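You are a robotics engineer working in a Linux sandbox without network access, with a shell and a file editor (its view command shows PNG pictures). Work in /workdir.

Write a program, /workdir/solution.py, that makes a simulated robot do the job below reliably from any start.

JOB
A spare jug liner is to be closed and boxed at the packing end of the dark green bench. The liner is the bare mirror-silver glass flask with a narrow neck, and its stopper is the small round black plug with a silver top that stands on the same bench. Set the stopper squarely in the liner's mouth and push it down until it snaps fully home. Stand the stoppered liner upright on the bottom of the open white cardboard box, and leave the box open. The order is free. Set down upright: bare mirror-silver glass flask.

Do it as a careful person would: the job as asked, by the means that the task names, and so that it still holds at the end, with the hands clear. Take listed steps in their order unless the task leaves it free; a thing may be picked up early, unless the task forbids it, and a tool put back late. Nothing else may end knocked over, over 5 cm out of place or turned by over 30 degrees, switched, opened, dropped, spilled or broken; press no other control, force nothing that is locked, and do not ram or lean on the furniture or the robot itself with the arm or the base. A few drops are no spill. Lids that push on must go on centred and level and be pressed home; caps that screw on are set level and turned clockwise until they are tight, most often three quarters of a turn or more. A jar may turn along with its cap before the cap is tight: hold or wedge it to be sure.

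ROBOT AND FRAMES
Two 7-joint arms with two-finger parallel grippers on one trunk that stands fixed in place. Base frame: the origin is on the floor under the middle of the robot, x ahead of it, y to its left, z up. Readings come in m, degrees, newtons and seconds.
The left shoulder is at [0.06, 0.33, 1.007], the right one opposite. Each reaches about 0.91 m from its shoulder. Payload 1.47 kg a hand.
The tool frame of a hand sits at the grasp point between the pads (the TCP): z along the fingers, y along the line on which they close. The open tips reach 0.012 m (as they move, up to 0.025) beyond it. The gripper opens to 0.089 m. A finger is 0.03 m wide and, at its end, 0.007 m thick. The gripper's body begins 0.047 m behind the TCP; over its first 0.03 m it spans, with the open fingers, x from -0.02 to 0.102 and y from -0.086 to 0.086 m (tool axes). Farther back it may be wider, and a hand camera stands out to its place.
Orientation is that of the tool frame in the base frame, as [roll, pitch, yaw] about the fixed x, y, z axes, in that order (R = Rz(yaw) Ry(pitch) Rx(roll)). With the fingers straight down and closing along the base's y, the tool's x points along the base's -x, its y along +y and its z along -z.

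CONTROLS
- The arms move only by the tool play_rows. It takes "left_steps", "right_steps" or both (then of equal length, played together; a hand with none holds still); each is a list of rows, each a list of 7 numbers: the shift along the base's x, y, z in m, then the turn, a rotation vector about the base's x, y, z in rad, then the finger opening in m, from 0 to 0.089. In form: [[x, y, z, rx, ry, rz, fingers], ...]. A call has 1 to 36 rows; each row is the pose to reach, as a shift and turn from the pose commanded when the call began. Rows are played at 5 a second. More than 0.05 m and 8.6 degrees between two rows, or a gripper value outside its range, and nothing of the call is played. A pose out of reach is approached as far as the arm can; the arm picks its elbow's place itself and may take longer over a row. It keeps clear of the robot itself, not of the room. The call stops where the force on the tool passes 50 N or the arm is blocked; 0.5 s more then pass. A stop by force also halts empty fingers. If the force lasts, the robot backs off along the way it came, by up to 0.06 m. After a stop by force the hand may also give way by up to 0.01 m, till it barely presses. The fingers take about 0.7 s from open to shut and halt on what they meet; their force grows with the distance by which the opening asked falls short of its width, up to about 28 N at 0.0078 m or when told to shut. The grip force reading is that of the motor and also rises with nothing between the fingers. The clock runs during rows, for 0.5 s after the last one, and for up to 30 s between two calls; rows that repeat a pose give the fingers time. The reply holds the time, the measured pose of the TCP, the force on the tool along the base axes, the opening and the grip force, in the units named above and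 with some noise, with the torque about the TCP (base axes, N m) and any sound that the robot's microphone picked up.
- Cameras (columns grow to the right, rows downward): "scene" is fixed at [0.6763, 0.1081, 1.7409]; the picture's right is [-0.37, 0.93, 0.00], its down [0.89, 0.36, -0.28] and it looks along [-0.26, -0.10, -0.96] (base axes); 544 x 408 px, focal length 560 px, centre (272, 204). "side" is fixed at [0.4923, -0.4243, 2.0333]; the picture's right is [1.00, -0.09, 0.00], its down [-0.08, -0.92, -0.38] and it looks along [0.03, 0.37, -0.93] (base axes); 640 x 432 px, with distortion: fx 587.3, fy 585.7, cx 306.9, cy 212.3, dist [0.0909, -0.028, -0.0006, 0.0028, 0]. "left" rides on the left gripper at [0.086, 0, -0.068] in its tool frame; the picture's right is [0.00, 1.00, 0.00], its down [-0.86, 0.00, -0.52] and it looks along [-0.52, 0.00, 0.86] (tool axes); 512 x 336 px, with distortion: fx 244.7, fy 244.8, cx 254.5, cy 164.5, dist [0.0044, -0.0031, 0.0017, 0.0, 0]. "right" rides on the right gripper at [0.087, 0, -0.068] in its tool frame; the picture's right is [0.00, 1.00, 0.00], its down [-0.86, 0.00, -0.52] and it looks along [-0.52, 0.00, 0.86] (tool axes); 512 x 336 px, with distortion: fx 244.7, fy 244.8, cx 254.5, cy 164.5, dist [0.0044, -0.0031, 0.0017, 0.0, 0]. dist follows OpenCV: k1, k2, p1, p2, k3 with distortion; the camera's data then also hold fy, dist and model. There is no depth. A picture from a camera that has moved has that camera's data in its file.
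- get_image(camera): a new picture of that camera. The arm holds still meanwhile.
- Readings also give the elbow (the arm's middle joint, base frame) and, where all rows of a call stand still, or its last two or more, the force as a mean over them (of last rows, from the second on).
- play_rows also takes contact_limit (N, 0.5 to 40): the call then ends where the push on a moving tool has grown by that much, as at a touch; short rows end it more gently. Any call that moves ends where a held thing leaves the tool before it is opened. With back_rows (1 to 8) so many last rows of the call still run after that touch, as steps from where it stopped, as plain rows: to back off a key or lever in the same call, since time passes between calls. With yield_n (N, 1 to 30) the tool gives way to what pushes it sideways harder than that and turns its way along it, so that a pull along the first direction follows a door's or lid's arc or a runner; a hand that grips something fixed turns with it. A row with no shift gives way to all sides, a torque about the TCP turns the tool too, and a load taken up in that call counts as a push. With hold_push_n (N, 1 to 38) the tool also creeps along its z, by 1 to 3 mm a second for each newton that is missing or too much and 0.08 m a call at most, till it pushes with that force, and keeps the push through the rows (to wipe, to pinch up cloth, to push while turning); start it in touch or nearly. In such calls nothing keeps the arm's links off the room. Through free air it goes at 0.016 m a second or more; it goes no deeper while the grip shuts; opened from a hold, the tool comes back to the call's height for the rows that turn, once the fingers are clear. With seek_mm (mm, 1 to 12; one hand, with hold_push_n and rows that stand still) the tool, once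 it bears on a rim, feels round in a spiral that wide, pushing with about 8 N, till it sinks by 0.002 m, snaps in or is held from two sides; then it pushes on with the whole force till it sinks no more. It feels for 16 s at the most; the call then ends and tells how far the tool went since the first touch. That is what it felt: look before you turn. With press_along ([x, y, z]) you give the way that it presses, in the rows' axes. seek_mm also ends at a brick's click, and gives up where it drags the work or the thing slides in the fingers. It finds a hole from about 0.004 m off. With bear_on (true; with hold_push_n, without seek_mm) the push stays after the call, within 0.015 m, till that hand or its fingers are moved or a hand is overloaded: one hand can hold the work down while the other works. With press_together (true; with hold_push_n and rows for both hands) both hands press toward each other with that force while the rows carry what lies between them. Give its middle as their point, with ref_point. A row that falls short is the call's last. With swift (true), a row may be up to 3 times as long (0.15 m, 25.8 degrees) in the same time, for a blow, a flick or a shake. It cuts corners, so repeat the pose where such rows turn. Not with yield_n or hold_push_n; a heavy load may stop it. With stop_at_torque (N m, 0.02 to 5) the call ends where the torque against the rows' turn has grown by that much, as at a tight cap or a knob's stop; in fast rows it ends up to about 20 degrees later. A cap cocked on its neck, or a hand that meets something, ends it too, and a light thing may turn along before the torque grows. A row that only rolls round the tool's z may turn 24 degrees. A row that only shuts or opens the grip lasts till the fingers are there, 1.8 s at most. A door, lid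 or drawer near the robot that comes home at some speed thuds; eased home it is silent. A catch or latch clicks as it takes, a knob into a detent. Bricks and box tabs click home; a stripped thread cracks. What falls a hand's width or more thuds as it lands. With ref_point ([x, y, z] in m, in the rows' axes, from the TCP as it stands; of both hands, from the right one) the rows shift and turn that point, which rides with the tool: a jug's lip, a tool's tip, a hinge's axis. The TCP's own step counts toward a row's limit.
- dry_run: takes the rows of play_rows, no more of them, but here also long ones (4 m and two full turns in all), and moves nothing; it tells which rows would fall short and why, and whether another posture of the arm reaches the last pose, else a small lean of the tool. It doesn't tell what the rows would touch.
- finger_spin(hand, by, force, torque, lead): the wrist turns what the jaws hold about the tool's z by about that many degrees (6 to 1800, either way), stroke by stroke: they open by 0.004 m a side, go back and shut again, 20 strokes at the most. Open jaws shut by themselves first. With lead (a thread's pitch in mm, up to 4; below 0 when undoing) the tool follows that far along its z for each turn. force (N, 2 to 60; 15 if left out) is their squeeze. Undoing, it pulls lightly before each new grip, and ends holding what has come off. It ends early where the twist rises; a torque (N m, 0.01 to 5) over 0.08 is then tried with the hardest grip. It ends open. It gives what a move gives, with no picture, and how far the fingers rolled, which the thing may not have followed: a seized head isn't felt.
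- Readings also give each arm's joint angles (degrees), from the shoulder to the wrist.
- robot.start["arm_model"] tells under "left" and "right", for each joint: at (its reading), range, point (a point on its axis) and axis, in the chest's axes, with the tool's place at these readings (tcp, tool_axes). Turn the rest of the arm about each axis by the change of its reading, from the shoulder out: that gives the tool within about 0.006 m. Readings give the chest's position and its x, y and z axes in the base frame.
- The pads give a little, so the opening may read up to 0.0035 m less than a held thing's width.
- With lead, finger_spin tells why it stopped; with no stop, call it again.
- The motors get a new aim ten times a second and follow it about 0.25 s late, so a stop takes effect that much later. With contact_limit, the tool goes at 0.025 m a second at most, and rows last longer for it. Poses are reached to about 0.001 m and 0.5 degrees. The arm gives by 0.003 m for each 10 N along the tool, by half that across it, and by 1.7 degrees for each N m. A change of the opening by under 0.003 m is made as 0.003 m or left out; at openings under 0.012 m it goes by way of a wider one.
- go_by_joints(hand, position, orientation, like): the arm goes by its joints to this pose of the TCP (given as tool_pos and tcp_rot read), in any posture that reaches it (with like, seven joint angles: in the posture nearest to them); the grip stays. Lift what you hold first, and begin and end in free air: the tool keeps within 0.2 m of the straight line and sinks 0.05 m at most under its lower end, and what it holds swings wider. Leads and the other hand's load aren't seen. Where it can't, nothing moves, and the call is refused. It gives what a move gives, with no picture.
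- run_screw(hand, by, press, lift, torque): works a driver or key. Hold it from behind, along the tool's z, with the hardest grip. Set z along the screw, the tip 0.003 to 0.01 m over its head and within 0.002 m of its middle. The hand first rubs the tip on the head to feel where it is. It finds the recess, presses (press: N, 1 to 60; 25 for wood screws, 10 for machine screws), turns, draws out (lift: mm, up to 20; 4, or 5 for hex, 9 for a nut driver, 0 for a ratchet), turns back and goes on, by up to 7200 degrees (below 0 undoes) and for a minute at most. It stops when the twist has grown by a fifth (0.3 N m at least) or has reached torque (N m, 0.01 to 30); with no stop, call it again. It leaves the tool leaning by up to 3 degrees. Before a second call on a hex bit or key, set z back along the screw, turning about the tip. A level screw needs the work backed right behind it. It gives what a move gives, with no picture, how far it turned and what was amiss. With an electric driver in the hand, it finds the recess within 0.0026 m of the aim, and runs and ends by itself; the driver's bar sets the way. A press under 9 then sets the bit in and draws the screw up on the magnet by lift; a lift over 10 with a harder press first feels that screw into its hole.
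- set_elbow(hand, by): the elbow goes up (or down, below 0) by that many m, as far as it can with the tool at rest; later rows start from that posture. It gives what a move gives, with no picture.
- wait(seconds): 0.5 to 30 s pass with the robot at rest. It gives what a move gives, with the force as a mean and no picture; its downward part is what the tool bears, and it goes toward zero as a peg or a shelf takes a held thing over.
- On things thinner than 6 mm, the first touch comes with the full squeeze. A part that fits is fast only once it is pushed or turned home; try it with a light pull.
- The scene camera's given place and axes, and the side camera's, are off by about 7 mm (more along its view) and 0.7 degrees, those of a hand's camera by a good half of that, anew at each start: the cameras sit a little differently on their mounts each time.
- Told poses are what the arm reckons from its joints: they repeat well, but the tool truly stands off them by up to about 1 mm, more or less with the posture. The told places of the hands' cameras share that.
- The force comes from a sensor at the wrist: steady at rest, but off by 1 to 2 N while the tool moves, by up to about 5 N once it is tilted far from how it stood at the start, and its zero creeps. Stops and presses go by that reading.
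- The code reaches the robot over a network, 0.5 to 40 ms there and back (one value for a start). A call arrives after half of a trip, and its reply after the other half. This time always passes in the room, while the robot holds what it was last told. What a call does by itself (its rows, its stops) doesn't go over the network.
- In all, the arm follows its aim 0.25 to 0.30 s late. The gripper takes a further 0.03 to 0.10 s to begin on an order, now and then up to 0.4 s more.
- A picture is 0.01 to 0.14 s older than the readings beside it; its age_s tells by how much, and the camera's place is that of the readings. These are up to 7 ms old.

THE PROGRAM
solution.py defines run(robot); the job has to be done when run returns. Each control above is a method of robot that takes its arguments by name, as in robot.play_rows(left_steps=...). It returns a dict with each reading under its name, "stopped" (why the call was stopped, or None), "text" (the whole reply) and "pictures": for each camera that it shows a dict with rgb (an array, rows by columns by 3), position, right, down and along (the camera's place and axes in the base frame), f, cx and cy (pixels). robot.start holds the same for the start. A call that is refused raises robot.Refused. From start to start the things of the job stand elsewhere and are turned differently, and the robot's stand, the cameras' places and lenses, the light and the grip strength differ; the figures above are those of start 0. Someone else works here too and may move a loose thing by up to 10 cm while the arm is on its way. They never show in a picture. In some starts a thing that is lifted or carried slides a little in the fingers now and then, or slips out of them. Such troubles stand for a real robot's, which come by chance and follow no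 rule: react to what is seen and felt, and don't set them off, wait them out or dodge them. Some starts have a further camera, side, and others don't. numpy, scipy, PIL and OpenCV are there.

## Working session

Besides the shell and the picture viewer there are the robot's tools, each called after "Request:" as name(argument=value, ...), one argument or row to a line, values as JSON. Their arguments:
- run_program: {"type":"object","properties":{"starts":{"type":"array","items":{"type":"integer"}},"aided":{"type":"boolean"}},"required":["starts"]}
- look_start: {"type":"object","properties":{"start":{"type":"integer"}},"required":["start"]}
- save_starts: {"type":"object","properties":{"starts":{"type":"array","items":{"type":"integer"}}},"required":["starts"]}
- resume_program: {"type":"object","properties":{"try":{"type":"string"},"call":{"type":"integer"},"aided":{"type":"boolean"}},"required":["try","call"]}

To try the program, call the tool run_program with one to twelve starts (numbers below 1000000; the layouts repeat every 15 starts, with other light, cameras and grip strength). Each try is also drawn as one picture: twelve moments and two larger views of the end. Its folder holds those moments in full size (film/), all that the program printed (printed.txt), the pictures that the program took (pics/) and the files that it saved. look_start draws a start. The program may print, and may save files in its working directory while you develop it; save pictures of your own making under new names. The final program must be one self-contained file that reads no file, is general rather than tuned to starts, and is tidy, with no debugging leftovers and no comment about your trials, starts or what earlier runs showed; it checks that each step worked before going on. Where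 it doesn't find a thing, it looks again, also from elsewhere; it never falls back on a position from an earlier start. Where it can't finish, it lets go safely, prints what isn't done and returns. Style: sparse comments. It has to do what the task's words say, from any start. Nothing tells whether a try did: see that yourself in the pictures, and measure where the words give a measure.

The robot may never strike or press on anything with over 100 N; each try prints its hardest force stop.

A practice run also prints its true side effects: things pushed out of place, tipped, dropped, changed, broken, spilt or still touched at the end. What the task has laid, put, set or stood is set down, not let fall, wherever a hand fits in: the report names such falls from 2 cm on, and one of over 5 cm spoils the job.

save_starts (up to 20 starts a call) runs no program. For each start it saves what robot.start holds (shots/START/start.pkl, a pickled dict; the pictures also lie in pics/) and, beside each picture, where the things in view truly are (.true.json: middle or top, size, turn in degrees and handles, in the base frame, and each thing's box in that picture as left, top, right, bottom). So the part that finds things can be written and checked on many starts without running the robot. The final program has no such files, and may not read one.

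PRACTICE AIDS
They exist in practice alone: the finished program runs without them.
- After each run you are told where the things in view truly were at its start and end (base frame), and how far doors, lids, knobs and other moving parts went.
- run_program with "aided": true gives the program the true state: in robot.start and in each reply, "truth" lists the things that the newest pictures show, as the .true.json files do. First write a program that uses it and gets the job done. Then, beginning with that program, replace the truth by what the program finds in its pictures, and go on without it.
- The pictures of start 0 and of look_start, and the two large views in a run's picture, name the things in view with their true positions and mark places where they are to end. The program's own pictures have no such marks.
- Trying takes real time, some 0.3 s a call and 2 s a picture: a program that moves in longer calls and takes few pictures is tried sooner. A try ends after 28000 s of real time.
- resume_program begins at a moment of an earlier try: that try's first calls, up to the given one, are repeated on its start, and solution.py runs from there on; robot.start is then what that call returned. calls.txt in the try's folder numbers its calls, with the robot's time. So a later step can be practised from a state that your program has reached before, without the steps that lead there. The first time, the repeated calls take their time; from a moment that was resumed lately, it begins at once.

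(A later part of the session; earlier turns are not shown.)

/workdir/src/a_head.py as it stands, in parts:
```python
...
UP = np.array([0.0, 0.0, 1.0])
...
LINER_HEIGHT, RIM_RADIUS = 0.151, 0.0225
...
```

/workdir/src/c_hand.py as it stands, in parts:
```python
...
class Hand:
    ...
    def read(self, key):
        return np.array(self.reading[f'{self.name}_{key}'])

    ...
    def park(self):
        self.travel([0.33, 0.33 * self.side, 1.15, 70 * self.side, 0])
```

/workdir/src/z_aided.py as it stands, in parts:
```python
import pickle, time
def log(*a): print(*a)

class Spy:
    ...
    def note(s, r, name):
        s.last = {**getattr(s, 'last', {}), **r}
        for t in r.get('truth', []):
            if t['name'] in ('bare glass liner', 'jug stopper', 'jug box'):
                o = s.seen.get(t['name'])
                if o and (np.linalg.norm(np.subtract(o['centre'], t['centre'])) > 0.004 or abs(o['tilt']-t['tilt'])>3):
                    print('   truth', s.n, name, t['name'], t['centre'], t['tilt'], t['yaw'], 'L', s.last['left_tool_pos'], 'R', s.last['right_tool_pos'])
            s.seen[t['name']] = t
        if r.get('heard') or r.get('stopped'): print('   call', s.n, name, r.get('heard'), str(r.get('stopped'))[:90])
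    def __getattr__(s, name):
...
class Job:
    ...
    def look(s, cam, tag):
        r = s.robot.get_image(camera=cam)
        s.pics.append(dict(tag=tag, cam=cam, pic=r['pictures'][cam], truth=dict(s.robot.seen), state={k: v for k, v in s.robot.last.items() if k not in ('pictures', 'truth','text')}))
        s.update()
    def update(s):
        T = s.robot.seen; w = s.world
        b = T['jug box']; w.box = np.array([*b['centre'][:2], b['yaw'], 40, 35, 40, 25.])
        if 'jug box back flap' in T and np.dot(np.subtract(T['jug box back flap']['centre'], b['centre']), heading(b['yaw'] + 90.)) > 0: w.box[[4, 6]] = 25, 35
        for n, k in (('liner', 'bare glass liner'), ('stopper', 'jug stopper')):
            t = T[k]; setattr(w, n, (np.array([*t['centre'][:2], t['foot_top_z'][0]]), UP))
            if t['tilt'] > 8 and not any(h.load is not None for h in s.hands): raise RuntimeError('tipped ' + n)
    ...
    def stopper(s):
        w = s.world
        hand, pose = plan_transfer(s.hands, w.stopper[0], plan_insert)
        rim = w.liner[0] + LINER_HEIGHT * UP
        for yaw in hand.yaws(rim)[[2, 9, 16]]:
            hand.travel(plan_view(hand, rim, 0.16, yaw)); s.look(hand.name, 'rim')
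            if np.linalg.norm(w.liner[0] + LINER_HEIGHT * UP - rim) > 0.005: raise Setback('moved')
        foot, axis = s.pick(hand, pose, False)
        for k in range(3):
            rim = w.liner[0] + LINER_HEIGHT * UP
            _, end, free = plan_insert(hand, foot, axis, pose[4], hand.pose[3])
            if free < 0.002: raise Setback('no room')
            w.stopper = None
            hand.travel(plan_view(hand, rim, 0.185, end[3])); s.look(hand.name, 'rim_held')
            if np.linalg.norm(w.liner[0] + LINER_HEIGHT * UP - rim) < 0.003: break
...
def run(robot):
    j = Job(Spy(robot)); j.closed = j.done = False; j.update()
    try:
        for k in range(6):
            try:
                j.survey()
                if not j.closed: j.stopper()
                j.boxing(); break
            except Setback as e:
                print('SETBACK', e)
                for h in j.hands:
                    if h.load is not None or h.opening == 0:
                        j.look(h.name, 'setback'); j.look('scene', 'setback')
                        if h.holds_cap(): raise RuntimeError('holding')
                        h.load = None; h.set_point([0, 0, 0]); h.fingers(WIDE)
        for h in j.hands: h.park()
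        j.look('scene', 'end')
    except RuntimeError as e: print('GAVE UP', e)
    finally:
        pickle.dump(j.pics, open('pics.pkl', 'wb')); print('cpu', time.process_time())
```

Request:
run_program(
  starts=[0,1,2,3,4,5],
  aided=true,
)

```text
start 0: the program crashed; ended at 0 s after 0 calls; force stops 0; side effects: none; picture: runs/006_start0/film.png
truly, at the start (base frame, m): bare glass liner middle [0.611, 0.119, 0.825], turned -22.0 degrees; gift box top [0.606, -0.138, 0.753], turned 128.0 degrees; jug box back flap middle [0.536, -0.193, 1.002], turned to 25.0 degrees (shut -90.0, open 35.0); jug box right flap middle [0.534, -0.046, 0.993], turned to 40.0 degrees (shut -90.0, open 40.0); jug box front flap middle [0.68, -0.08, 0.998], turned to 35.0 degrees (shut -90.0, open 35.0); jug box left flap middle [0.678, -0.23, 0.993], turned to 40.0 degrees (shut -90.0, open 40.0); jug box middle [0.606, -0.138, 0.859], turned 128.0 degrees; jug stopper middle [0.6, 0.24, 0.777], turned -90.0 degrees
truly, at the end (base frame, m): bare glass liner middle [0.611, 0.119, 0.825], turned -22.0 degrees; gift box top [0.606, -0.138, 0.753], turned 128.0 degrees; jug box back flap middle [0.536, -0.193, 1.002], turned to 25.0 degrees (shut -90.0, open 35.0); jug box right flap middle [0.534, -0.046, 0.993], turned to 40.0 degrees (shut -90.0, open 40.0); jug box front flap middle [0.68, -0.08, 0.998], turned to 35.0 degrees (shut -90.0, open 35.0); jug box left flap middle [0.678, -0.23, 0.993], turned to 40.0 degrees (shut -90.0, open 40.0); jug box middle [0.606, -0.138, 0.859], turned 128.0 degrees; jug stopper middle [0.6, 0.24, 0.777], turned -90.0 degrees
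truly, parts that move: jug box back flap turns from -90 (shut) to 35 (open) degrees: 25 at the start, 25 to 25 on the way, 25 at the end; jug box right flap turns from -90 (shut) to 40 (open) degrees: 40 at the start, 40 to 40 on the way, 40 at the end; jug box front flap turns from -90 (shut) to 35 (open) degrees: 35 at the start, 35 to 35 on the way, 35 at the end; jug box left flap turns from -90 (shut) to 40 (open) degrees: 40 at the start, 40 to 40 on the way, 40 at the end
Traceback (most recent call last):
  File "solution.py", line 539, in run
    j = Job(Spy(robot)); j.closed = j.done = False; j.update()
            ~~~^^^^^^^
  File "solution.py", line 425, in __init__
    s.note(robot.start, 'start')
    ~~~~~~^^^^^^^^^^^^^^^^^^^^^^
  File "solution.py", line 427, in note
    s.last = {**getattr(s, 'last', {}), **r}
             ^^^^^^^^^^^^^^^^^^^^^^^^^^^^^^^
TypeError: 'function' object is not a mapping

start 1: the program crashed; ended at 0 s after 0 calls; force stops 0; side effects: none; picture: runs/006_start1/film.png
truly, at the start (base frame, m): bare glass liner middle [0.608, 0.018, 0.825], turned -176.0 degrees; gift box top [0.693, -0.263, 0.753], turned -120.0 degrees; jug box front flap middle [0.611, -0.216, 0.998], turned to 35.0 degrees (shut -90.0, open 35.0); jug box right flap middle [0.635, -0.364, 0.993], turned to 40.0 degrees (shut -90.0, open 40.0); jug stopper middle [0.6, 0.14, 0.777], turned -90.0 degrees; silicone seal ring middle [0.748, 0.281, 0.922], turned -127.0 degrees; jug box left flap middle [0.751, -0.162, 0.993], turned to 40.0 degrees (shut -90.0, open 40.0); vacuum jug middle [0.743, 0.266, 0.852], turned 70.0 degrees; silicone seal ring middle [0.699, 0.428, 0.923], turned 50.0 degrees; jug box back flap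 middle [0.77, -0.307, 1.002], turned to 25.0 degrees (shut -90.0, open 35.0); jug box middle [0.693, -0.263, 0.859], turned -120.0 degrees; vacuum jug's liner middle [0.748, 0.281, 0.844], turned -127.0 degrees; vacuum jug middle [0.708, 0.415, 0.852], turned 125.0 degrees; vacuum jug's liner middle [0.699, 0.428, 0.845], turned 50.0 degrees; packing paper middle [0.664, 0.39, 0.75], its own corners [[0.514, 0.57, 0.75], [0.514, 0.21, 0.75], [0.814, 0.21, 0.75], [0.814, 0.57, 0.75]], 100% lying open; leak test card middle [0.73, 0.1, 0.75], turned -93.0 degrees
truly, at the end (base frame, m): bare glass liner middle [0.608, 0.018, 0.825], turned -176.0 degrees; gift box top [0.693, -0.263, 0.753], turned -120.0 degrees; jug box front flap middle [0.611, -0.216, 0.998], turned to 35.0 degrees (shut -90.0, open 35.0); jug box right flap middle [0.635, -0.364, 0.993], turned to 40.0 degrees (shut -90.0, open 40.0); jug stopper middle [0.6, 0.14, 0.777], turned -90.0 degrees; silicone seal ring middle [0.748, 0.281, 0.922], turned -127.0 degrees; jug box left flap middle [0.751, -0.162, 0.993], turned to 40.0 degrees (shut -90.0, open 40.0); vacuum jug middle [0.743, 0.266, 0.852], turned 70.0 degrees; silicone seal ring middle [0.699, 0.428, 0.923], turned 50.0 degrees; jug box back flap middle [0.77, -0.307, 1.002], turned to 25.0 degrees (shut -90.0, open 35.0); jug box middle [0.693, -0.263, 0.859], turned -120.0 degrees; vacuum jug's liner middle [0.748, 0.281, 0.844], turned -127.0 degrees; vacuum jug middle [0.708, 0.415, 0.852], turned 125.0 degrees; vacuum jug's liner middle [0.699, 0.428, 0.845], turned 50.0 degrees; packing paper middle [0.664, 0.39, 0.75], its own corners [[0.514, 0.57, 0.75], [0.514, 0.21, 0.75], [0.814, 0.21, 0.75], [0.814, 0.57, 0.75]], 100%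 lying open; leak test card middle [0.73, 0.1, 0.75], turned -93.0 degrees
truly, parts that move: jug box front flap turns from -90 (shut) to 35 (open) degrees: 35 at the start, 35 to 35 on the way, 35 at the end; jug box right flap turns from -90 (shut) to 40 (open) degrees: 40 at the start, 40 to 40 on the way, 40 at the end; jug box left flap turns from -90 (shut) to 40 (open) degrees: 40 at the start, 40 to 40 on the way, 40 at the end; jug box back flap turns from -90 (shut) to 35 (open) degrees: 25 at the start, 25 to 25 on the way, 25 at the end
Traceback (most recent call last):
  File "solution.py", line 539, in run
    j = Job(Spy(robot)); j.closed = j.done = False; j.update()
            ~~~^^^^^^^
  File "solution.py", line 425, in __init__
    s.note(robot.start, 'start')
    ~~~~~~^^^^^^^^^^^^^^^^^^^^^^
  File "solution.py", line 427, in note
    s.last = {**getattr(s, 'last', {}), **r}
             ^^^^^^^^^^^^^^^^^^^^^^^^^^^^^^^
TypeError: 'function' object is not a mapping

start 2: the program crashed; ended at 0 s after 0 calls; force stops 0; side effects: none; picture: runs/006_start2/film.png
truly, at the start (base frame, m): bare glass liner middle [0.552, 0.036, 0.825], turned -81.0 degrees; gift box top [0.685, -0.228, 0.753], turned 160.0 degrees; jug box right flap middle [0.575, -0.189, 0.993], turned to 40.0 degrees (shut -90.0, open 40.0); jug box back flap middle [0.655, -0.312, 1.002], turned to 25.0 degrees (shut -90.0, open 35.0); jug box front flap middle [0.717, -0.139, 0.998], turned to 35.0 degrees (shut -90.0, open 35.0); jug stopper middle [0.6, 0.24, 0.777], turned -90.0 degrees; jug box middle [0.685, -0.228, 0.859], turned 160.0 degrees; jug box left flap middle [0.795, -0.267, 0.993], turned to 40.0 degrees (shut -90.0, open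 40.0); silicone seal ring middle [0.748, 0.381, 0.922], turned -127.0 degrees; vacuum jug middle [0.743, 0.366, 0.852], turned 70.0 degrees; leak test card middle [0.73, 0.2, 0.75], turned -93.0 degrees; vacuum jug's liner middle [0.748, 0.381, 0.844], turned -127.0 degrees
truly, at the end (base frame, m): bare glass liner middle [0.552, 0.036, 0.825], turned -81.0 degrees; gift box top [0.685, -0.228, 0.753], turned 160.0 degrees; jug box right flap middle [0.575, -0.189, 0.993], turned to 40.0 degrees (shut -90.0, open 40.0); jug box back flap middle [0.655, -0.312, 1.002], turned to 25.0 degrees (shut -90.0, open 35.0); jug box front flap middle [0.717, -0.139, 0.998], turned to 35.0 degrees (shut -90.0, open 35.0); jug stopper middle [0.6, 0.24, 0.777], turned -90.0 degrees; jug box middle [0.685, -0.228, 0.859], turned 160.0 degrees; jug box left flap middle [0.795, -0.267, 0.993], turned to 40.0 degrees (shut -90.0, open 40.0); silicone seal ring middle [0.748, 0.381, 0.922], turned -127.0 degrees; vacuum jug middle [0.743, 0.366, 0.852], turned 70.0 degrees; leak test card middle [0.73, 0.2, 0.75], turned -93.0 degrees; vacuum jug's liner middle [0.748, 0.381, 0.844], turned -127.0 degrees
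truly, parts that move: jug box right flap turns from -90 (shut) to 40 (open) degrees: 40 at the start, 40 to 40 on the way, 40 at the end; jug box back flap turns from -90 (shut) to 35 (open) degrees: 25 at the start, 25 to 25 on the way, 25 at the end; jug box front flap turns from -90 (shut) to 35 (open) degrees: 35 at the start, 35 to 35 on the way, 35 at the end; jug box left flap turns from -90 (shut) to 40 (open) degrees: 40 at the start, 40 to 40 on the way, 40 at the end
Traceback (most recent call last):
  File "solution.py", line 539, in run
    j = Job(Spy(robot)); j.closed = j.done = False; j.update()
            ~~~^^^^^^^
  File "solution.py", line 425, in __init__
    s.note(robot.start, 'start')
    ~~~~~~^^^^^^^^^^^^^^^^^^^^^^
  File "solution.py", line 427, in note
    s.last = {**getattr(s, 'last', {}), **r}
             ^^^^^^^^^^^^^^^^^^^^^^^^^^^^^^^
TypeError: 'function' object is not a mapping

start 3: the program crashed; ended at 0 s after 0 calls; force stops 0; side effects: none; picture: runs/006_start3/film.png
truly, at the start (base frame, m): bare glass liner middle [0.576, 0.051, 0.825], turned -152.0 degrees; gift box top [0.596, -0.22, 0.753], turned -74.0 degrees; jug box front flap middle [0.505, -0.246, 0.998], turned to 35.0 degrees (shut -90.0, open 35.0); jug box left flap middle [0.564, -0.108, 0.993], turned to 40.0 degrees (shut -90.0, open 40.0); jug box back flap middle [0.681, -0.196, 1.002], turned to 25.0 degrees (shut -90.0, open 35.0); jug stopper middle [0.6, 0.19, 0.777], turned -90.0 degrees; jug box right flap middle [0.628, -0.332, 0.993], turned to 40.0 degrees (shut -90.0, open 40.0); jug box middle [0.596, -0.22, 0.859], turned -74.0 degrees; silicone seal ring middle [0.748, 0.331, 0.922], turned -127.0 degrees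; vacuum jug middle [0.743, 0.316, 0.852], turned 70.0 degrees; silicone seal ring middle [0.699, 0.478, 0.923], turned 50.0 degrees; vacuum jug's liner middle [0.748, 0.331, 0.844], turned -127.0 degrees; vacuum jug middle [0.708, 0.465, 0.852], turned 125.0 degrees
truly, at the end (base frame, m): bare glass liner middle [0.576, 0.051, 0.825], turned -152.0 degrees; gift box top [0.596, -0.22, 0.753], turned -74.0 degrees; jug box front flap middle [0.505, -0.246, 0.998], turned to 35.0 degrees (shut -90.0, open 35.0); jug box left flap middle [0.564, -0.108, 0.993], turned to 40.0 degrees (shut -90.0, open 40.0); jug box back flap middle [0.681, -0.196, 1.002], turned to 25.0 degrees (shut -90.0, open 35.0); jug stopper middle [0.6, 0.19, 0.777], turned -90.0 degrees; jug box right flap middle [0.628, -0.332, 0.993], turned to 40.0 degrees (shut -90.0, open 40.0); jug box middle [0.596, -0.22, 0.859], turned -74.0 degrees; silicone seal ring middle [0.748, 0.331, 0.922], turned -127.0 degrees; vacuum jug middle [0.743, 0.316, 0.852], turned 70.0 degrees; silicone seal ring middle [0.699, 0.478, 0.923], turned 50.0 degrees; vacuum jug's liner middle [0.748, 0.331, 0.844], turned -127.0 degrees; vacuum jug middle [0.708, 0.465, 0.852], turned 125.0 degrees
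truly, parts that move: jug box front flap turns from -90 (shut) to 35 (open) degrees: 35 at the start, 35 to 35 on the way, 35 at the end; jug box left flap turns from -90 (shut) to 40 (open) degrees: 40 at the start, 40 to 40 on the way, 40 at the end; jug box back flap turns from -90 (shut) to 35 (open) degrees: 25 at the start, 25 to 25 on the way, 25 at the end; jug box right flap turns from -90 (shut) to 40 (open) degrees: 40 at the start, 40 to 40 on the way, 40 at the end
Traceback (most recent call last):
  File "solution.py", line 539, in run
    j = Job(Spy(robot)); j.closed = j.done = False; j.update()
            ~~~^^^^^^^
  File "solution.py", line 425, in __init__
    s.note(robot.start, 'start')
    ~~~~~~^^^^^^^^^^^^^^^^^^^^^^
  File "solution.py", line 427, in note
    s.last = {**getattr(s, 'last', {}), **r}
             ^^^^^^^^^^^^^^^^^^^^^^^^^^^^^^^
TypeError: 'function' object is not a mapping

start 4: the program crashed; ended at 0 s after 0 calls; force stops 0; side effects: none; picture: runs/006_start4/film.png
truly, at the start (base frame, m): bare glass liner middle [0.565, 0.014, 0.825], turned 3.0 degrees; gift box top [0.538, -0.24, 0.753], turned -70.0 degrees; jug box front flap middle [0.45, -0.272, 0.998], turned to 35.0 degrees (shut -90.0, open 35.0); jug box left flap middle [0.498, -0.13, 0.993], turned to 40.0 degrees (shut -90.0, open 40.0); jug stopper middle [0.55, 0.19, 0.777], turned -90.0 degrees; jug box back flap middle [0.621, -0.21, 1.002], turned to 25.0 degrees (shut -90.0, open 35.0); jug box right flap middle [0.578, -0.35, 0.993], turned to 40.0 degrees (shut -90.0, open 40.0); silicone seal ring middle [0.698, 0.331, 0.922], turned -127.0 degrees; jug box middle [0.538, -0.24, 0.859], turned -70.0 degrees;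 vacuum jug middle [0.693, 0.316, 0.852], turned 70.0 degrees; vacuum jug's liner middle [0.698, 0.331, 0.844], turned -127.0 degrees; silicone seal ring middle [0.649, 0.478, 0.923], turned 50.0 degrees; leak test card middle [0.68, 0.15, 0.75], turned -93.0 degrees; vacuum jug middle [0.658, 0.465, 0.852], turned 125.0 degrees; vacuum jug's liner middle [0.649, 0.478, 0.845], turned 50.0 degrees; jug base middle [0.698, 0.331, 0.759], turned 70.0 degrees
truly, at the end (base frame, m): bare glass liner middle [0.565, 0.014, 0.825], turned 3.0 degrees; gift box top [0.538, -0.24, 0.753], turned -70.0 degrees; jug box front flap middle [0.45, -0.272, 0.998], turned to 35.0 degrees (shut -90.0, open 35.0); jug box left flap middle [0.498, -0.13, 0.993], turned to 40.0 degrees (shut -90.0, open 40.0); jug stopper middle [0.55, 0.19, 0.777], turned -90.0 degrees; jug box back flap middle [0.621, -0.21, 1.002], turned to 25.0 degrees (shut -90.0, open 35.0); jug box right flap middle [0.578, -0.35, 0.993], turned to 40.0 degrees (shut -90.0, open 40.0); silicone seal ring middle [0.698, 0.331, 0.922], turned -127.0 degrees; jug box middle [0.538, -0.24, 0.859], turned -70.0 degrees; vacuum jug middle [0.693, 0.316, 0.852], turned 70.0 degrees; vacuum jug's liner middle [0.698, 0.331, 0.844], turned -127.0 degrees; silicone seal ring middle [0.649, 0.478, 0.923], turned 50.0 degrees; leak test card middle [0.68, 0.15, 0.75], turned -93.0 degrees; vacuum jug middle [0.658, 0.465, 0.852], turned 125.0 degrees; vacuum jug's liner middle [0.649, 0.478, 0.845], turned 50.0 degrees; jug base middle [0.698, 0.331, 0.759], turned 70.0 degrees
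truly, parts that move: jug box front flap turns from -90 (shut) to 35 (open) degrees: 35 at the start, 35 to 35 on the way, 35 at the end; jug box left flap turns from -90 (shut) to 40 (open) degrees: 40 at the start, 40 to 40 on the way, 40 at the end; jug box back flap turns from -90 (shut) to 35 (open) degrees: 25 at the start, 25 to 25 on the way, 25 at the end; jug box right flap turns from -90 (shut) to 40 (open) degrees: 40 at the start, 40 to 40 on the way, 40 at the end
Traceback (most recent call last):
  File "solution.py", line 539, in run
    j = Job(Spy(robot)); j.closed = j.done = False; j.update()
            ~~~^^^^^^^
  File "solution.py", line 425, in __init__
    s.note(robot.start, 'start')
    ~~~~~~^^^^^^^^^^^^^^^^^^^^^^
  File "solution.py", line 427, in note
    s.last = {**getattr(s, 'last', {}), **r}
             ^^^^^^^^^^^^^^^^^^^^^^^^^^^^^^^
TypeError: 'function' object is not a mapping

start 5: the program crashed; ended at 0 s after 0 calls; force stops 0; side effects: none; picture: runs/006_start5/film.png
truly, at the start (base frame, m): bare glass liner middle [0.511, -0.023, 0.825], turned -88.0 degrees; gift box top [0.549, -0.223, 0.753], turned -61.0 degrees; jug box front flap middle [0.466, -0.268, 0.998], turned to 35.0 degrees (shut -90.0, open 35.0); jug box left flap middle [0.493, -0.121, 0.993], turned to 40.0 degrees (shut -90.0, open 40.0); jug box right flap middle [0.605, -0.325, 0.993], turned to 40.0 degrees (shut -90.0, open 40.0); jug box back flap middle [0.627, -0.181, 1.002], turned to 25.0 degrees (shut -90.0, open 35.0); jug box middle [0.549, -0.223, 0.859], turned -61.0 degrees; jug stopper middle [0.55, 0.14, 0.777], turned -90.0 degrees; silicone seal ring middle [0.698, 0.281, 0.922], turned -127.0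 degrees; vacuum jug middle [0.693, 0.266, 0.852], turned 70.0 degrees; silicone seal ring middle [0.649, 0.428, 0.923], turned 50.0 degrees; vacuum jug's liner middle [0.698, 0.281, 0.844], turned -127.0 degrees; vacuum jug middle [0.658, 0.415, 0.852], turned 125.0 degrees; vacuum jug's liner middle [0.649, 0.428, 0.845], turned 50.0 degrees; leak test card middle [0.68, 0.1, 0.75], turned -93.0 degrees; packing paper middle [0.614, 0.39, 0.75], its own corners [[0.464, 0.57, 0.75], [0.464, 0.21, 0.75], [0.764, 0.21, 0.75], [0.764, 0.57, 0.75]], 100% lying open
truly, at the end (base frame, m): bare glass liner middle [0.511, -0.023, 0.825], turned -88.0 degrees; gift box top [0.549, -0.223, 0.753], turned -61.0 degrees; jug box front flap middle [0.466, -0.268, 0.998], turned to 35.0 degrees (shut -90.0, open 35.0); jug box left flap middle [0.493, -0.121, 0.993], turned to 40.0 degrees (shut -90.0, open 40.0); jug box right flap middle [0.605, -0.325, 0.993], turned to 40.0 degrees (shut -90.0, open 40.0); jug box back flap middle [0.627, -0.181, 1.002], turned to 25.0 degrees (shut -90.0, open 35.0); jug box middle [0.549, -0.223, 0.859], turned -61.0 degrees; jug stopper middle [0.55, 0.14, 0.777], turned -90.0 degrees; silicone seal ring middle [0.698, 0.281, 0.922], turned -127.0 degrees; vacuum jug middle [0.693, 0.266, 0.852], turned 70.0 degrees; silicone seal ring middle [0.649, 0.428, 0.923], turned 50.0 degrees; vacuum jug's liner middle [0.698, 0.281, 0.844], turned -127.0 degrees; vacuum jug middle [0.658, 0.415, 0.852], turned 125.0 degrees; vacuum jug's liner middle [0.649, 0.428, 0.845], turned 50.0 degrees; leak test card middle [0.68, 0.1, 0.75], turned -93.0 degrees; packing paper middle [0.614, 0.39, 0.75], its own corners [[0.464, 0.57, 0.75], [0.464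, 0.21, 0.75], [0.764, 0.21, 0.75], [0.764, 0.57, 0.75]], 100% lying open
truly, parts that move: jug box front flap turns from -90 (shut) to 35 (open) degrees: 35 at the start, 35 to 35 on the way, 35 at the end; jug box left flap turns from -90 (shut) to 40 (open) degrees: 40 at the start, 40 to 40 on the way, 40 at the end; jug box right flap turns from -90 (shut) to 40 (open) degrees: 40 at the start, 40 to 40 on the way, 40 at the end; jug box back flap turns from -90 (shut) to 35 (open) degrees: 25 at the start, 25 to 25 on the way, 25 at the end
Traceback (most recent call last):
  File "solution.py", line 539, in run
    j = Job(Spy(robot)); j.closed = j.done = False; j.update()
            ~~~^^^^^^^
  File "solution.py", line 425, in __init__
    s.note(robot.start, 'start')
    ~~~~~~^^^^^^^^^^^^^^^^^^^^^^
  File "solution.py", line 427, in note
    s.last = {**getattr(s, 'last', {}), **r}
             ^^^^^^^^^^^^^^^^^^^^^^^^^^^^^^^
TypeError: 'function' object is not a mapping
```

```bash
cd /workdir; sed -i "s/        s.note(robot.start, 'start')/        s.last = {}; s.note(robot.start, 'start')/; s/\*\*getattr(s, 'last', {})/**s.last/" src/z_aided.py
cat src/a_head.py src/b_world.py src/c_hand.py src/d_plan.py src/z_aided.py > solution.py
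cat > dev/mock.py <<'E'
import sys,pickle,json,glob,time,os; sys.path.insert(0,'/workdir')
import numpy as np
from scipy.spatial.transform import Rotation as Rot
class Mock:
    class Refused(Exception): pass
    def __init__(s,n):
        s.start=pickle.load(open(f'/workdir/shots/{n}/start.pkl','rb')); T={}
        for f in glob.glob(f'/workdir/shots/{n}/pics/*.true.json'):
            for t in json.load(open(f))['things']: T[t['name']]=t
        s.T=T; s.start['truth']=list(T.values()); s.st={k:v for k,v in s.start.items() if k!='pictures'}; s.rows=0; s.closed=0
    def rep(s,**k):
        import copy
        return {**copy.deepcopy(s.st),'left_mean force':[0,0,0],'right_mean force':[0,0,0],'truth':copy.deepcopy(list(s.T.values())),**k}
    def play_rows(s,left_steps=None,right_steps=None,**k):
        h,rows=('left',left_steps) if left_steps else ('right',right_steps)
        r=np.array([[0]*7]+rows); assert len(rows)<=36; s.rows+=len(rows)
        assert np.linalg.norm(np.diff(r[:,:3],axis=0),axis=1).max()<=.05,'step'
        assert np.degrees(np.linalg.norm(np.diff(r[:,3:6],axis=0),axis=1)).max()<=8.6,('turn',np.degrees(np.linalg.norm(np.diff(r[:,3:6],axis=0),axis=1)).max())
        s.st[h+'_tool_pos']=list(np.array(s.st[h+'_tool_pos'])+r[-1,:3])
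        s.st[h+'_tcp_rot']=list((Rot.from_rotvec(r[-1,3:6])*Rot.from_euler('xyz',s.st[h+'_tcp_rot'],degrees=True)).as_euler('xyz',degrees=True))
        if s.st[h+'_opening']==0.07 and r[-1,6]>0 and not s.closed:
            s.closed=1; c=s.T['bare glass liner']['centre']; s.T['jug stopper'].update(centre=[c[0],c[1],.916],foot_top_z=[.888,.943])
        s.st[h+'_opening']=max(0.07,r[-1,6])
        return s.rep(heard='snap' if len(rows)==3 and rows[0]==rows[2] and rows[0][2]<-.002 else None)
    def wait(s,seconds): return s.rep()
    def get_image(s,camera): return s.rep(pictures={camera:None})
if __name__=='__main__':
    import solution,io,contextlib
    os.chdir('/tmp')
    for n in map(int,sys.argv[1:]):
        m=Mock(n); t=time.time(); b=io.StringIO()
        with contextlib.redirect_stdout(b): solution.run(m)
        print(n,m.rows,round(time.time()-t,1),[l for l in b.getvalue().split('\n') if 'SETBACK' in l or 'GAVE' in l])
E
python3 dev/mock.py 0 1 2 3 4 5 6 7 8 9 10 11 12 13 14
```

```text
0 379 1.6 []
1 419 2.0 []
2 417 1.9 []
3 460 1.9 []
4 478 2.0 []
5 428 2.5 []
6 412 2.1 []
7 400 2.2 []
8 432 2.1 []
9 405 2.2 []
10 419 2.3 []
11 438 2.0 []
12 419 2.7 []
13 401 1.8 []
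14 406 2.0 []
```

Request:
run_program(
  starts=[0,1,2,5],
  aided=true,
)

```text
start 0: the program ran to its end; ended at 113 s after 75 calls; force stops 0; side effects: none; picture: runs/007_start0/film.png
truly, at the start (base frame, m): bare glass liner middle [0.611, 0.119, 0.825], turned -22.0 degrees; gift box top [0.606, -0.138, 0.753], turned 128.0 degrees; jug box back flap middle [0.536, -0.193, 1.002], turned to 25.0 degrees (shut -90.0, open 35.0); jug box right flap middle [0.534, -0.046, 0.993], turned to 40.0 degrees (shut -90.0, open 40.0); jug box front flap middle [0.68, -0.08, 0.998], turned to 35.0 degrees (shut -90.0, open 35.0); jug box left flap middle [0.678, -0.23, 0.993], turned to 40.0 degrees (shut -90.0, open 40.0); jug box middle [0.606, -0.138, 0.859], turned 128.0 degrees; jug stopper middle [0.6, 0.24, 0.777], turned -90.0 degrees
truly, at the end (base frame, m): bare glass liner middle [0.607, -0.138, 0.828], turned 3.0 degrees; gift box top [0.606, -0.138, 0.753], turned 128.0 degrees; jug box back flap middle [0.536, -0.193, 1.002], turned to 25.0 degrees (shut -90.0, open 35.0); jug box right flap middle [0.534, -0.046, 0.993], turned to 40.0 degrees (shut -90.0, open 40.0); jug box left flap middle [0.678, -0.23, 0.993], turned to 40.0 degrees (shut -90.0, open 40.0); jug stopper middle [0.607, -0.138, 0.919], turned -61.0 degrees
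truly, parts that move: jug box back flap turns from -90 (shut) to 35 (open) degrees: 25 at the start, 25 to 25 on the way, 25 at the end; jug box right flap turns from -90 (shut) to 40 (open) degrees: 40 at the start, 40 to 40 on the way, 40 at the end; jug box front flap turns from -90 (shut) to 35 (open) degrees: 35 at the start, 35 to 35 on the way, 35 at the end; jug box left flap turns from -90 (shut) to 40 (open) degrees: 40 at the start, 40 to 40 on the way, 40 at the end
transfer left [  0.6     0.24    0.797 235.538   0.   ] [6.11000e-01 1.19000e-01 8.88000e-01 2.39046e+02 0.00000e+00] free 0.0242
   truth 26 play_rows jug stopper [0.6, 0.24, 0.792] 0 -90.0 L [0.6, 0.2396, 0.8118] R [0.3299, -0.3294, 1.1501]
weight [0.26 0.15 0.55] 0.0683 27.9
   truth 28 play_rows jug stopper [0.602, 0.105, 0.984] 0 -91.0 L [0.6014, 0.1054, 1.0039] R [0.3299, -0.3295, 1.1501]
   truth 30 play_rows jug stopper [0.612, 0.119, 0.945] 0 -87.0 L [0.6114, 0.1188, 0.9643] R [0.3299, -0.3295, 1.1501]
   truth 32 play_rows jug stopper [0.611, 0.119, 0.917] 0 -87.0 L [0.611, 0.1188, 0.9363] R [0.3299, -0.3295, 1.1501]
   call 32 play_rows None stopped in row 13 (left hand): the force on the tool changed by as much as was asked; the 
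contact 0.0013002863400838338
  push [0.0003 0.0001 0.    ] [-0.7  0.   4.2] None
  push [ 0.0005 -0.0002 -0.0001] [-1.4  0.2  8.8] None
  push [ 0.0005  0.0003 -0.0002] [-1.7 -0.2 13. ] None
  push [ 0.0008 -0.0002 -0.0004] [-1.4  0.2 17. ] None
   call 38 play_rows snap None
  push [ 0.0004  0.0005 -0.0012] [-1.5 -0.  19.6] snap
transfer right [ 6.11000e-01  1.19000e-01  9.35000e-01 -1.30824e+02 -1.00000e+01] [   0.606   -0.138    0.823 -105.626  -10.   ] free 0.0187
   truth 59 play_rows bare glass liner [0.611, 0.119, 0.84] 0 -22.0 L [0.3304, 0.3297, 1.1498] R [0.6109, 0.1191, 0.9502]
   truth 59 play_rows jug stopper [0.611, 0.12, 0.93] 0 -87.0 L [0.3304, 0.3297, 1.1498] R [0.6109, 0.1191, 0.9502]
weight [-0.07  0.59  2.89] 0.0697 27.6
   truth 61 play_rows bare glass liner [0.607, -0.137, 1.088] 2 3.0 L [0.3304, 0.3298, 1.1499] R [0.6029, -0.1384, 1.1984]
   truth 61 play_rows jug stopper [0.604, -0.138, 1.178] 2 -61.0 L [0.3304, 0.3298, 1.1499] R [0.6029, -0.1384, 1.1984]
   truth 64 play_rows bare glass liner [0.606, -0.138, 0.843] 1 3.0 L [0.3305, 0.3298, 1.1498] R [0.6055, -0.1377, 0.9527]
   truth 64 play_rows jug stopper [0.606, -0.137, 0.933] 1 -61.0 L [0.3305, 0.3298, 1.1498] R [0.6055, -0.1377, 0.9527]
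   truth 66 play_rows bare glass liner [0.606, -0.138, 0.829] 1 3.0 L [0.3304, 0.3297, 1.1499] R [0.6056, -0.1374, 0.9386]
   truth 66 play_rows jug stopper [0.606, -0.137, 0.919] 1 -61.0 L [0.3304, 0.3297, 1.1499] R [0.6056, -0.1374, 0.9386]
   call 66 play_rows None stopped in row 9 (right hand): the force on the tool changed by as much as was asked; the 
contact 0.0006006794930956127 [ 0.24 -0.07 -1.71]
cpu 3.790273275

start 1: the program ran to its end; ended at 124 s after 77 calls; force stops 0; side effects: none; picture: runs/007_start1/film.png
truly, at the start (base frame, m): bare glass liner middle [0.608, 0.018, 0.825], turned -176.0 degrees; gift box top [0.693, -0.263, 0.753], turned -120.0 degrees; jug box front flap middle [0.611, -0.216, 0.998], turned to 35.0 degrees (shut -90.0, open 35.0); jug box right flap middle [0.635, -0.364, 0.993], turned to 40.0 degrees (shut -90.0, open 40.0); jug stopper middle [0.6, 0.14, 0.777], turned -90.0 degrees; silicone seal ring middle [0.748, 0.281, 0.922], turned -127.0 degrees; jug box left flap middle [0.751, -0.162, 0.993], turned to 40.0 degrees (shut -90.0, open 40.0); vacuum jug middle [0.743, 0.266, 0.852], turned 70.0 degrees; silicone seal ring middle [0.699, 0.428, 0.923], turned 50.0 degrees; jug box back flap middle [0.77, -0.307, 1.002], turned to 25.0 degrees (shut -90.0, open 35.0); jug box middle [0.693, -0.263, 0.859], turned -120.0 degrees; vacuum jug's liner middle [0.748, 0.281, 0.844], turned -127.0 degrees; vacuum jug middle [0.708, 0.415, 0.852], turned 125.0 degrees; vacuum jug's liner middle [0.699, 0.428, 0.845], turned 50.0 degrees; packing paper middle [0.664, 0.39, 0.75], its own corners [[0.514, 0.57, 0.75], [0.514, 0.21, 0.75], [0.814, 0.21, 0.75], [0.814, 0.57, 0.75]], 100%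 lying open; leak test card middle [0.73, 0.1, 0.75], turned -93.0 degrees
truly, at the end (base frame, m): bare glass liner middle [0.693, -0.262, 0.828], turned -172.0 degrees; gift box top [0.693, -0.263, 0.753], turned -120.0 degrees; jug box front flap middle [0.611, -0.216, 0.998], turned to 35.0 degrees (shut -90.0, open 35.0); jug box right flap middle [0.635, -0.364, 0.993], turned to 40.0 degrees (shut -90.0, open 40.0); jug stopper middle [0.693, -0.262, 0.919], turned -82.0 degrees; silicone seal ring middle [0.699, 0.428, 0.923], turned 50.0 degrees
truly, parts that move: jug box front flap turns from -90 (shut) to 35 (open) degrees: 35 at the start, 35 to 35 on the way, 35 at the end; jug box right flap turns from -90 (shut) to 40 (open) degrees: 40 at the start, 40 to 40 on the way, 40 at the end; jug box left flap turns from -90 (shut) to 40 (open) degrees: 40 at the start, 40 to 40 on the way, 40 at the end; jug box back flap turns from -90 (shut) to 35 (open) degrees: 25 at the start, 25 to 25 on the way, 25 at the end
transfer left [  0.6     0.14    0.797  45.612 -10.   ] [ 6.0800e-01  1.8000e-02  8.8800e-01  5.0341e+01 -1.0000e+01] free 0.0241
   truth 27 play_rows jug stopper [0.599, 0.14, 0.792] 0 -90.0 L [0.6002, 0.1407, 0.8122] R [0.3299, -0.3302, 1.1501]
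weight [0.03 0.4  3.08] 0.0697 27.8
   truth 29 play_rows jug stopper [0.621, 0.032, 0.984] 10 -90.0 L [0.6195, 0.0299, 1.0042] R [0.3298, -0.3299, 1.1502]
   truth 31 play_rows jug stopper [0.607, 0.017, 0.944] 0 -85.0 L [0.6079, 0.0178, 0.9644] R [0.3301, -0.3298, 1.1499]
   truth 33 play_rows jug stopper [0.608, 0.018, 0.917] 0 -85.0 L [0.6085, 0.0186, 0.9374] R [0.3301, -0.3299, 1.1498]
   call 33 play_rows None stopped in row 13 (left hand): the force on the tool changed by as much as was asked; the 
contact 0.0024002863400838237
  push [ 0.0006 -0.0002 -0.0001] [-1.   0.3  3.2] None
  push [ 0.0003 -0.0005 -0.0002] [-1.2  0.7  7.2] None
  push [ 0.0004  0.     -0.0003] [-1.6  0.5 11. ] None
  push [ 0.001  -0.0004 -0.0005] [-1.8  0.5 14.4] None
  push [ 0.0006 -0.0007 -0.0005] [-1.7  0.1 17.2] None
   call 40 play_rows snap None
  push [ 0.0005  0.0004 -0.0013] [-1.4  0.3 19.4] snap
transfer right [ 6.0800e-01  1.8000e-02  9.3500e-01 -6.2578e+01 -1.0000e+01] [  0.693  -0.263   0.823 -58.957 -10.   ] free 0.0179
   truth 61 play_rows bare glass liner [0.608, 0.018, 0.841] 0 -175.0 L [0.3295, 0.3293, 1.1497] R [0.608, 0.0181, 0.95]
   truth 61 play_rows jug stopper [0.608, 0.018, 0.931] 0 -85.0 L [0.3295, 0.3293, 1.1497] R [0.608, 0.0181, 0.95]
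weight [ 0.21 -0.05  2.86] 0.0697 28.3
   truth 63 play_rows bare glass liner [0.691, -0.263, 1.088] 16 -172.0 L [0.3294, 0.3293, 1.1497] R [0.6617, -0.2655, 1.1932]
   truth 63 play_rows jug stopper [0.667, -0.265, 1.175] 16 -82.0 L [0.3294, 0.3293, 1.1497] R [0.6617, -0.2655, 1.1932]
   truth 66 play_rows bare glass liner [0.693, -0.263, 0.843] 0 -172.0 L [0.3295, 0.3293, 1.1497] R [0.6928, -0.2627, 0.9524]
   truth 66 play_rows jug stopper [0.693, -0.263, 0.933] 0 -82.0 L [0.3295, 0.3293, 1.1497] R [0.6928, -0.2627, 0.9524]
   truth 68 play_rows bare glass liner [0.693, -0.263, 0.829] 0 -172.0 L [0.3295, 0.3293, 1.1497] R [0.6936, -0.2629, 0.9381]
   truth 68 play_rows jug stopper [0.694, -0.263, 0.919] 0 -82.0 L [0.3295, 0.3293, 1.1497] R [0.6936, -0.2629, 0.9381]
   call 68 play_rows None stopped in row 9 (right hand): the force on the tool changed by as much as was asked; the 
contact 0.00010222852655861203 [ 0.16 -0.48 -1.98]
cpu 4.446154551

start 2: the program ran to its end; ended at 123 s after 75 calls; force stops 0; side effects: none; picture: runs/007_start2/film.png
truly, at the start (base frame, m): bare glass liner middle [0.552, 0.036, 0.825], turned -81.0 degrees; gift box top [0.685, -0.228, 0.753], turned 160.0 degrees; jug box right flap middle [0.575, -0.189, 0.993], turned to 40.0 degrees (shut -90.0, open 40.0); jug box back flap middle [0.655, -0.312, 1.002], turned to 25.0 degrees (shut -90.0, open 35.0); jug box front flap middle [0.717, -0.139, 0.998], turned to 35.0 degrees (shut -90.0, open 35.0); jug stopper middle [0.6, 0.24, 0.777], turned -90.0 degrees; jug box middle [0.685, -0.228, 0.859], turned 160.0 degrees; jug box left flap middle [0.795, -0.267, 0.993], turned to 40.0 degrees (shut -90.0, open 40.0); silicone seal ring middle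 [0.748, 0.381, 0.922], turned -127.0 degrees; vacuum jug middle [0.743, 0.366, 0.852], turned 70.0 degrees; leak test card middle [0.73, 0.2, 0.75], turned -93.0 degrees; vacuum jug's liner middle [0.748, 0.381, 0.844], turned -127.0 degrees
truly, at the end (base frame, m): bare glass liner middle [0.685, -0.227, 0.828], turned -153.0 degrees; gift box top [0.685, -0.228, 0.753], turned 160.0 degrees; jug box right flap middle [0.575, -0.189, 0.993], turned to 40.0 degrees (shut -90.0, open 40.0); jug box back flap middle [0.655, -0.312, 1.002], turned to 25.0 degrees (shut -90.0, open 35.0); jug stopper middle [0.685, -0.227, 0.919], turned -173.0 degrees
truly, parts that move: jug box right flap turns from -90 (shut) to 40 (open) degrees: 40 at the start, 40 to 40 on the way, 40 at the end; jug box back flap turns from -90 (shut) to 35 (open) degrees: 25 at the start, 25 to 25 on the way, 25 at the end; jug box front flap turns from -90 (shut) to 35 (open) degrees: 35 at the start, 35 to 35 on the way, 35 at the end; jug box left flap turns from -90 (shut) to 40 (open) degrees: 40 at the start, 40 to 40 on the way, 40 at the end
transfer left [ 0.6    0.24   0.797 25.529  0.   ] [ 0.552  0.036  0.888 19.136  0.   ] free 0.031
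   truth 27 play_rows jug stopper [0.6, 0.241, 0.792] 0 -90.0 L [0.6001, 0.2405, 0.8112] R [0.33, -0.33, 1.1499]
weight [0.51 0.36 0.34] 0.0696 27.7
   truth 29 play_rows jug stopper [0.567, 0.044, 0.984] 0 -96.0 L [0.5668, 0.0433, 1.0041] R [0.33, -0.33, 1.1498]
   truth 31 play_rows jug stopper [0.552, 0.036, 0.945] 0 -100.0 L [0.5517, 0.0356, 0.9646] R [0.33, -0.33, 1.1499]
   truth 33 play_rows jug stopper [0.552, 0.036, 0.917] 0 -101.0 L [0.5522, 0.0356, 0.9366] R [0.33, -0.33, 1.1499]
   call 33 play_rows None stopped in row 13 (left hand): the force on the tool changed by as much as was asked; the 
contact 0.0016001431700418678
  push [ 0.0005 -0.0003 -0.0001] [-0.7  0.3  4.1] None
  push [ 0.0003  0.0001 -0.0002] [-0.8  0.5  8.6] None
  push [ 0.0009  0.0002 -0.0003] [-1.1  0.8 12.6] None
  push [ 0.0007 -0.0001 -0.0004] [-0.8  1.2 16.6] None
   call 39 play_rows snap None
  push [ 0.0011 -0.0004 -0.0013] [-0.6  0.8 19.3] snap
transfer right [ 5.5200e-01  3.6000e-02  9.3500e-01 -7.3367e+01 -1.0000e+01] [   0.685   -0.228    0.823 -145.741  -10.   ] free 0.0192
   truth 59 play_rows bare glass liner [0.552, 0.037, 0.84] 0 -81.0 L [0.3298, 0.3306, 1.1503] R [0.552, 0.0364, 0.9495]
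   truth 59 play_rows jug stopper [0.552, 0.037, 0.931] 0 -101.0 L [0.3298, 0.3306, 1.1503] R [0.552, 0.0364, 0.9495]
weight [-0.15 -0.22  2.88] 0.0696 27.8
   truth 61 play_rows bare glass liner [0.685, -0.227, 1.088] 6 -153.0 L [0.3298, 0.3306, 1.1503] R [0.6738, -0.2296, 1.1969]
   truth 61 play_rows jug stopper [0.676, -0.229, 1.178] 6 -173.0 L [0.3298, 0.3306, 1.1503] R [0.6738, -0.2296, 1.1969]
   truth 64 play_rows bare glass liner [0.685, -0.227, 0.843] 0 -153.0 L [0.3298, 0.3305, 1.1503] R [0.6849, -0.2282, 0.9519]
   truth 64 play_rows jug stopper [0.686, -0.228, 0.933] 0 -173.0 L [0.3298, 0.3305, 1.1503] R [0.6849, -0.2282, 0.9519]
   truth 66 play_rows bare glass liner [0.686, -0.227, 0.829] 0 -153.0 L [0.3298, 0.3305, 1.1503] R [0.6857, -0.2281, 0.9377]
   truth 66 play_rows jug stopper [0.686, -0.228, 0.919] 0 -173.0 L [0.3298, 0.3305, 1.1503] R [0.6857, -0.2281, 0.9377]
   call 66 play_rows None stopped in row 9 (right hand): the force on the tool changed by as much as was asked; the 
contact -0.00029914514385442903 [-0.26 -0.08 -2.17]
cpu 3.871696223

start 5: the program ran to its end; ended at 50 s after 31 calls; force stops 0; side effects: stopper is still touched; picture: runs/007_start5/film.png
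truly, at the start (base frame, m): bare glass liner middle [0.511, -0.023, 0.825], turned -88.0 degrees; gift box top [0.549, -0.223, 0.753], turned -61.0 degrees; jug box front flap middle [0.466, -0.268, 0.998], turned to 35.0 degrees (shut -90.0, open 35.0); jug box left flap middle [0.493, -0.121, 0.993], turned to 40.0 degrees (shut -90.0, open 40.0); jug box right flap middle [0.605, -0.325, 0.993], turned to 40.0 degrees (shut -90.0, open 40.0); jug box back flap middle [0.627, -0.181, 1.002], turned to 25.0 degrees (shut -90.0, open 35.0); jug box middle [0.549, -0.223, 0.859], turned -61.0 degrees; jug stopper middle [0.55, 0.14, 0.777], turned -90.0 degrees; silicone seal ring middle [0.698, 0.281, 0.922], turned -127.0 degrees; vacuum jug middle [0.693, 0.266, 0.852], turned 70.0 degrees; silicone seal ring middle [0.649, 0.428, 0.923], turned 50.0 degrees; vacuum jug's liner middle [0.698, 0.281, 0.844], turned -127.0 degrees; vacuum jug middle [0.658, 0.415, 0.852], turned 125.0 degrees; vacuum jug's liner middle [0.649, 0.428, 0.845], turned 50.0 degrees; leak test card middle [0.68, 0.1, 0.75], turned -93.0 degrees; packing paper middle [0.614, 0.39, 0.75], its own corners [[0.464, 0.57, 0.75], [0.464, 0.21, 0.75], [0.764, 0.21, 0.75], [0.764, 0.57, 0.75]], 100% lying open
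truly, at the end (base frame, m): bare glass liner middle [0.511, -0.023, 0.825], turned -88.0 degrees; gift box top [0.549, -0.223, 0.753], turned -61.0 degrees; jug stopper middle [0.528, 0.119, 0.909], turned -90.0 degrees; silicone seal ring middle [0.698, 0.281, 0.922], turned -127.0 degrees; leak test card middle [0.68, 0.1, 0.75], turned -93.0 degrees; vacuum jug middle [0.693, 0.266, 0.852], turned 70.0 degrees; jug box left flap middle [0.493, -0.121, 0.993], turned to 40.0 degrees (shut -90.0, open 40.0); vacuum jug's liner middle [0.698, 0.281, 0.844], turned -127.0 degrees; jug base middle [0.698, 0.281, 0.759], turned 70.0 degrees; marker pen middle [0.72, -0.06, 0.759], turned -80.0 degrees; jug box back flap middle [0.627, -0.181, 1.002], turned to 25.0 degrees (shut -90.0, open 35.0); silicone seal ring middle [0.649, 0.428, 0.923], turned 50.0 degrees; vacuum jug middle [0.658, 0.415, 0.852], turned 125.0 degrees; packing paper middle [0.614, 0.39, 0.75], its own corners [[0.464, 0.57, 0.75], [0.464, 0.21, 0.75], [0.764, 0.21, 0.75], [0.764, 0.57, 0.75]], 100% lying open; vacuum jug's liner middle [0.649, 0.428, 0.845], turned 50.0 degrees; jug box middle [0.549, -0.223, 0.859], turned -61.0 degrees
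truly, parts that move: jug box front flap turns from -90 (shut) to 35 (open) degrees: 35 at the start, 35 to 35 on the way, 35 at the end; jug box left flap turns from -90 (shut) to 40 (open) degrees: 40 at the start, 40 to 40 on the way, 40 at the end; jug box right flap turns from -90 (shut) to 40 (open) degrees: 40 at the start, 40 to 40 on the way, 40 at the end; jug box back flap turns from -90 (shut) to 35 (open) degrees: 25 at the start, 25 to 25 on the way, 25 at the end
transfer right [  0.55    0.14    0.797 -36.199  18.   ] [ 5.1100e-01 -2.3000e-02  8.8800e-01 -4.5762e+01  1.8000e+01] free 0.0245
   truth 27 play_rows jug stopper [0.55, 0.139, 0.791] 0 -90.0 L [0.4399, 0.2002, 1.22] R [0.5501, 0.14, 0.8115]
weight [0.35 0.1  2.9 ] 0.0689 28.1
   truth 29 play_rows jug stopper [0.528, 0.119, 0.909] 0 -90.0 L [0.4399, 0.2001, 1.2199] R [0.528, 0.1192, 0.9295]
SETBACK the right hand was stopped on its way: None
GAVE UP holding
cpu 1.450472509
```

```bash
cd /workdir; python3 - <<'E'
s=open('src/z_aided.py').read()
s=s.replace("def log(*a): print(*a)","import builtins\nLOG=open('log.txt','w')\ndef print(*a): builtins.print(*a,file=LOG,flush=True)\nlog=print\ndef say(*a): builtins.print(*a); print(*a)")
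s=s.replace("""            s.seen[t['name']] = t
""","""                    rel = []
                    for h in ('left', 'right'):
                        f = lambda st, th: Rotation.from_euler('xyz', st[h + '_tcp_rot'], degrees=True).as_matrix().T @ (np.array(th['centre']) - st[h + '_tool_pos'])
                        a, b = f(prev, o), f(s.last, t); rel.append((np.linalg.norm(a - b), a.round(3), b.round(3)))
                    m = min(rel, key=lambda x: x[0])
                    if m[0] > 0.003: say('ODD', s.n, s.last['t'], t['name'], o['centre'], t['centre'], 'tilt', t['tilt'], 'yaw', o['yaw'], t['yaw'], 'L', s.last['left_tool_pos'], 'R', s.last['right_tool_pos'], m[1], m[2], r.get('heard'))
            s.seen[t['name']] = t
""")
s=s.replace("        s.last = {**s.last, **r}","        prev = s.last; s.last = {**s.last, **r}")
s=s.replace("print('SETBACK', e)","say('SETBACK', e)").replace("print('GAVE UP', e)","say('GAVE UP', e)")
s=s.replace("""        rim = w.liner[0] + LINER_HEIGHT * UP
        for yaw in""","""        s.hands[1 - s.hands.index(hand)].park()
        rim = w.liner[0] + LINER_HEIGHT * UP
        for yaw in""")
s=s.replace("s.look(hand.name, 'rim')\n","s.look(hand.name, 'rim')\n")
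open('src/z_aided.py','w').write(s)
E
cat src/a_head.py src/b_world.py src/c_hand.py src/d_plan.py src/z_aided.py > solution.py; python3 dev/mock.py 5; rm -f log.txt
```

```text
5 430 2.9 []
```

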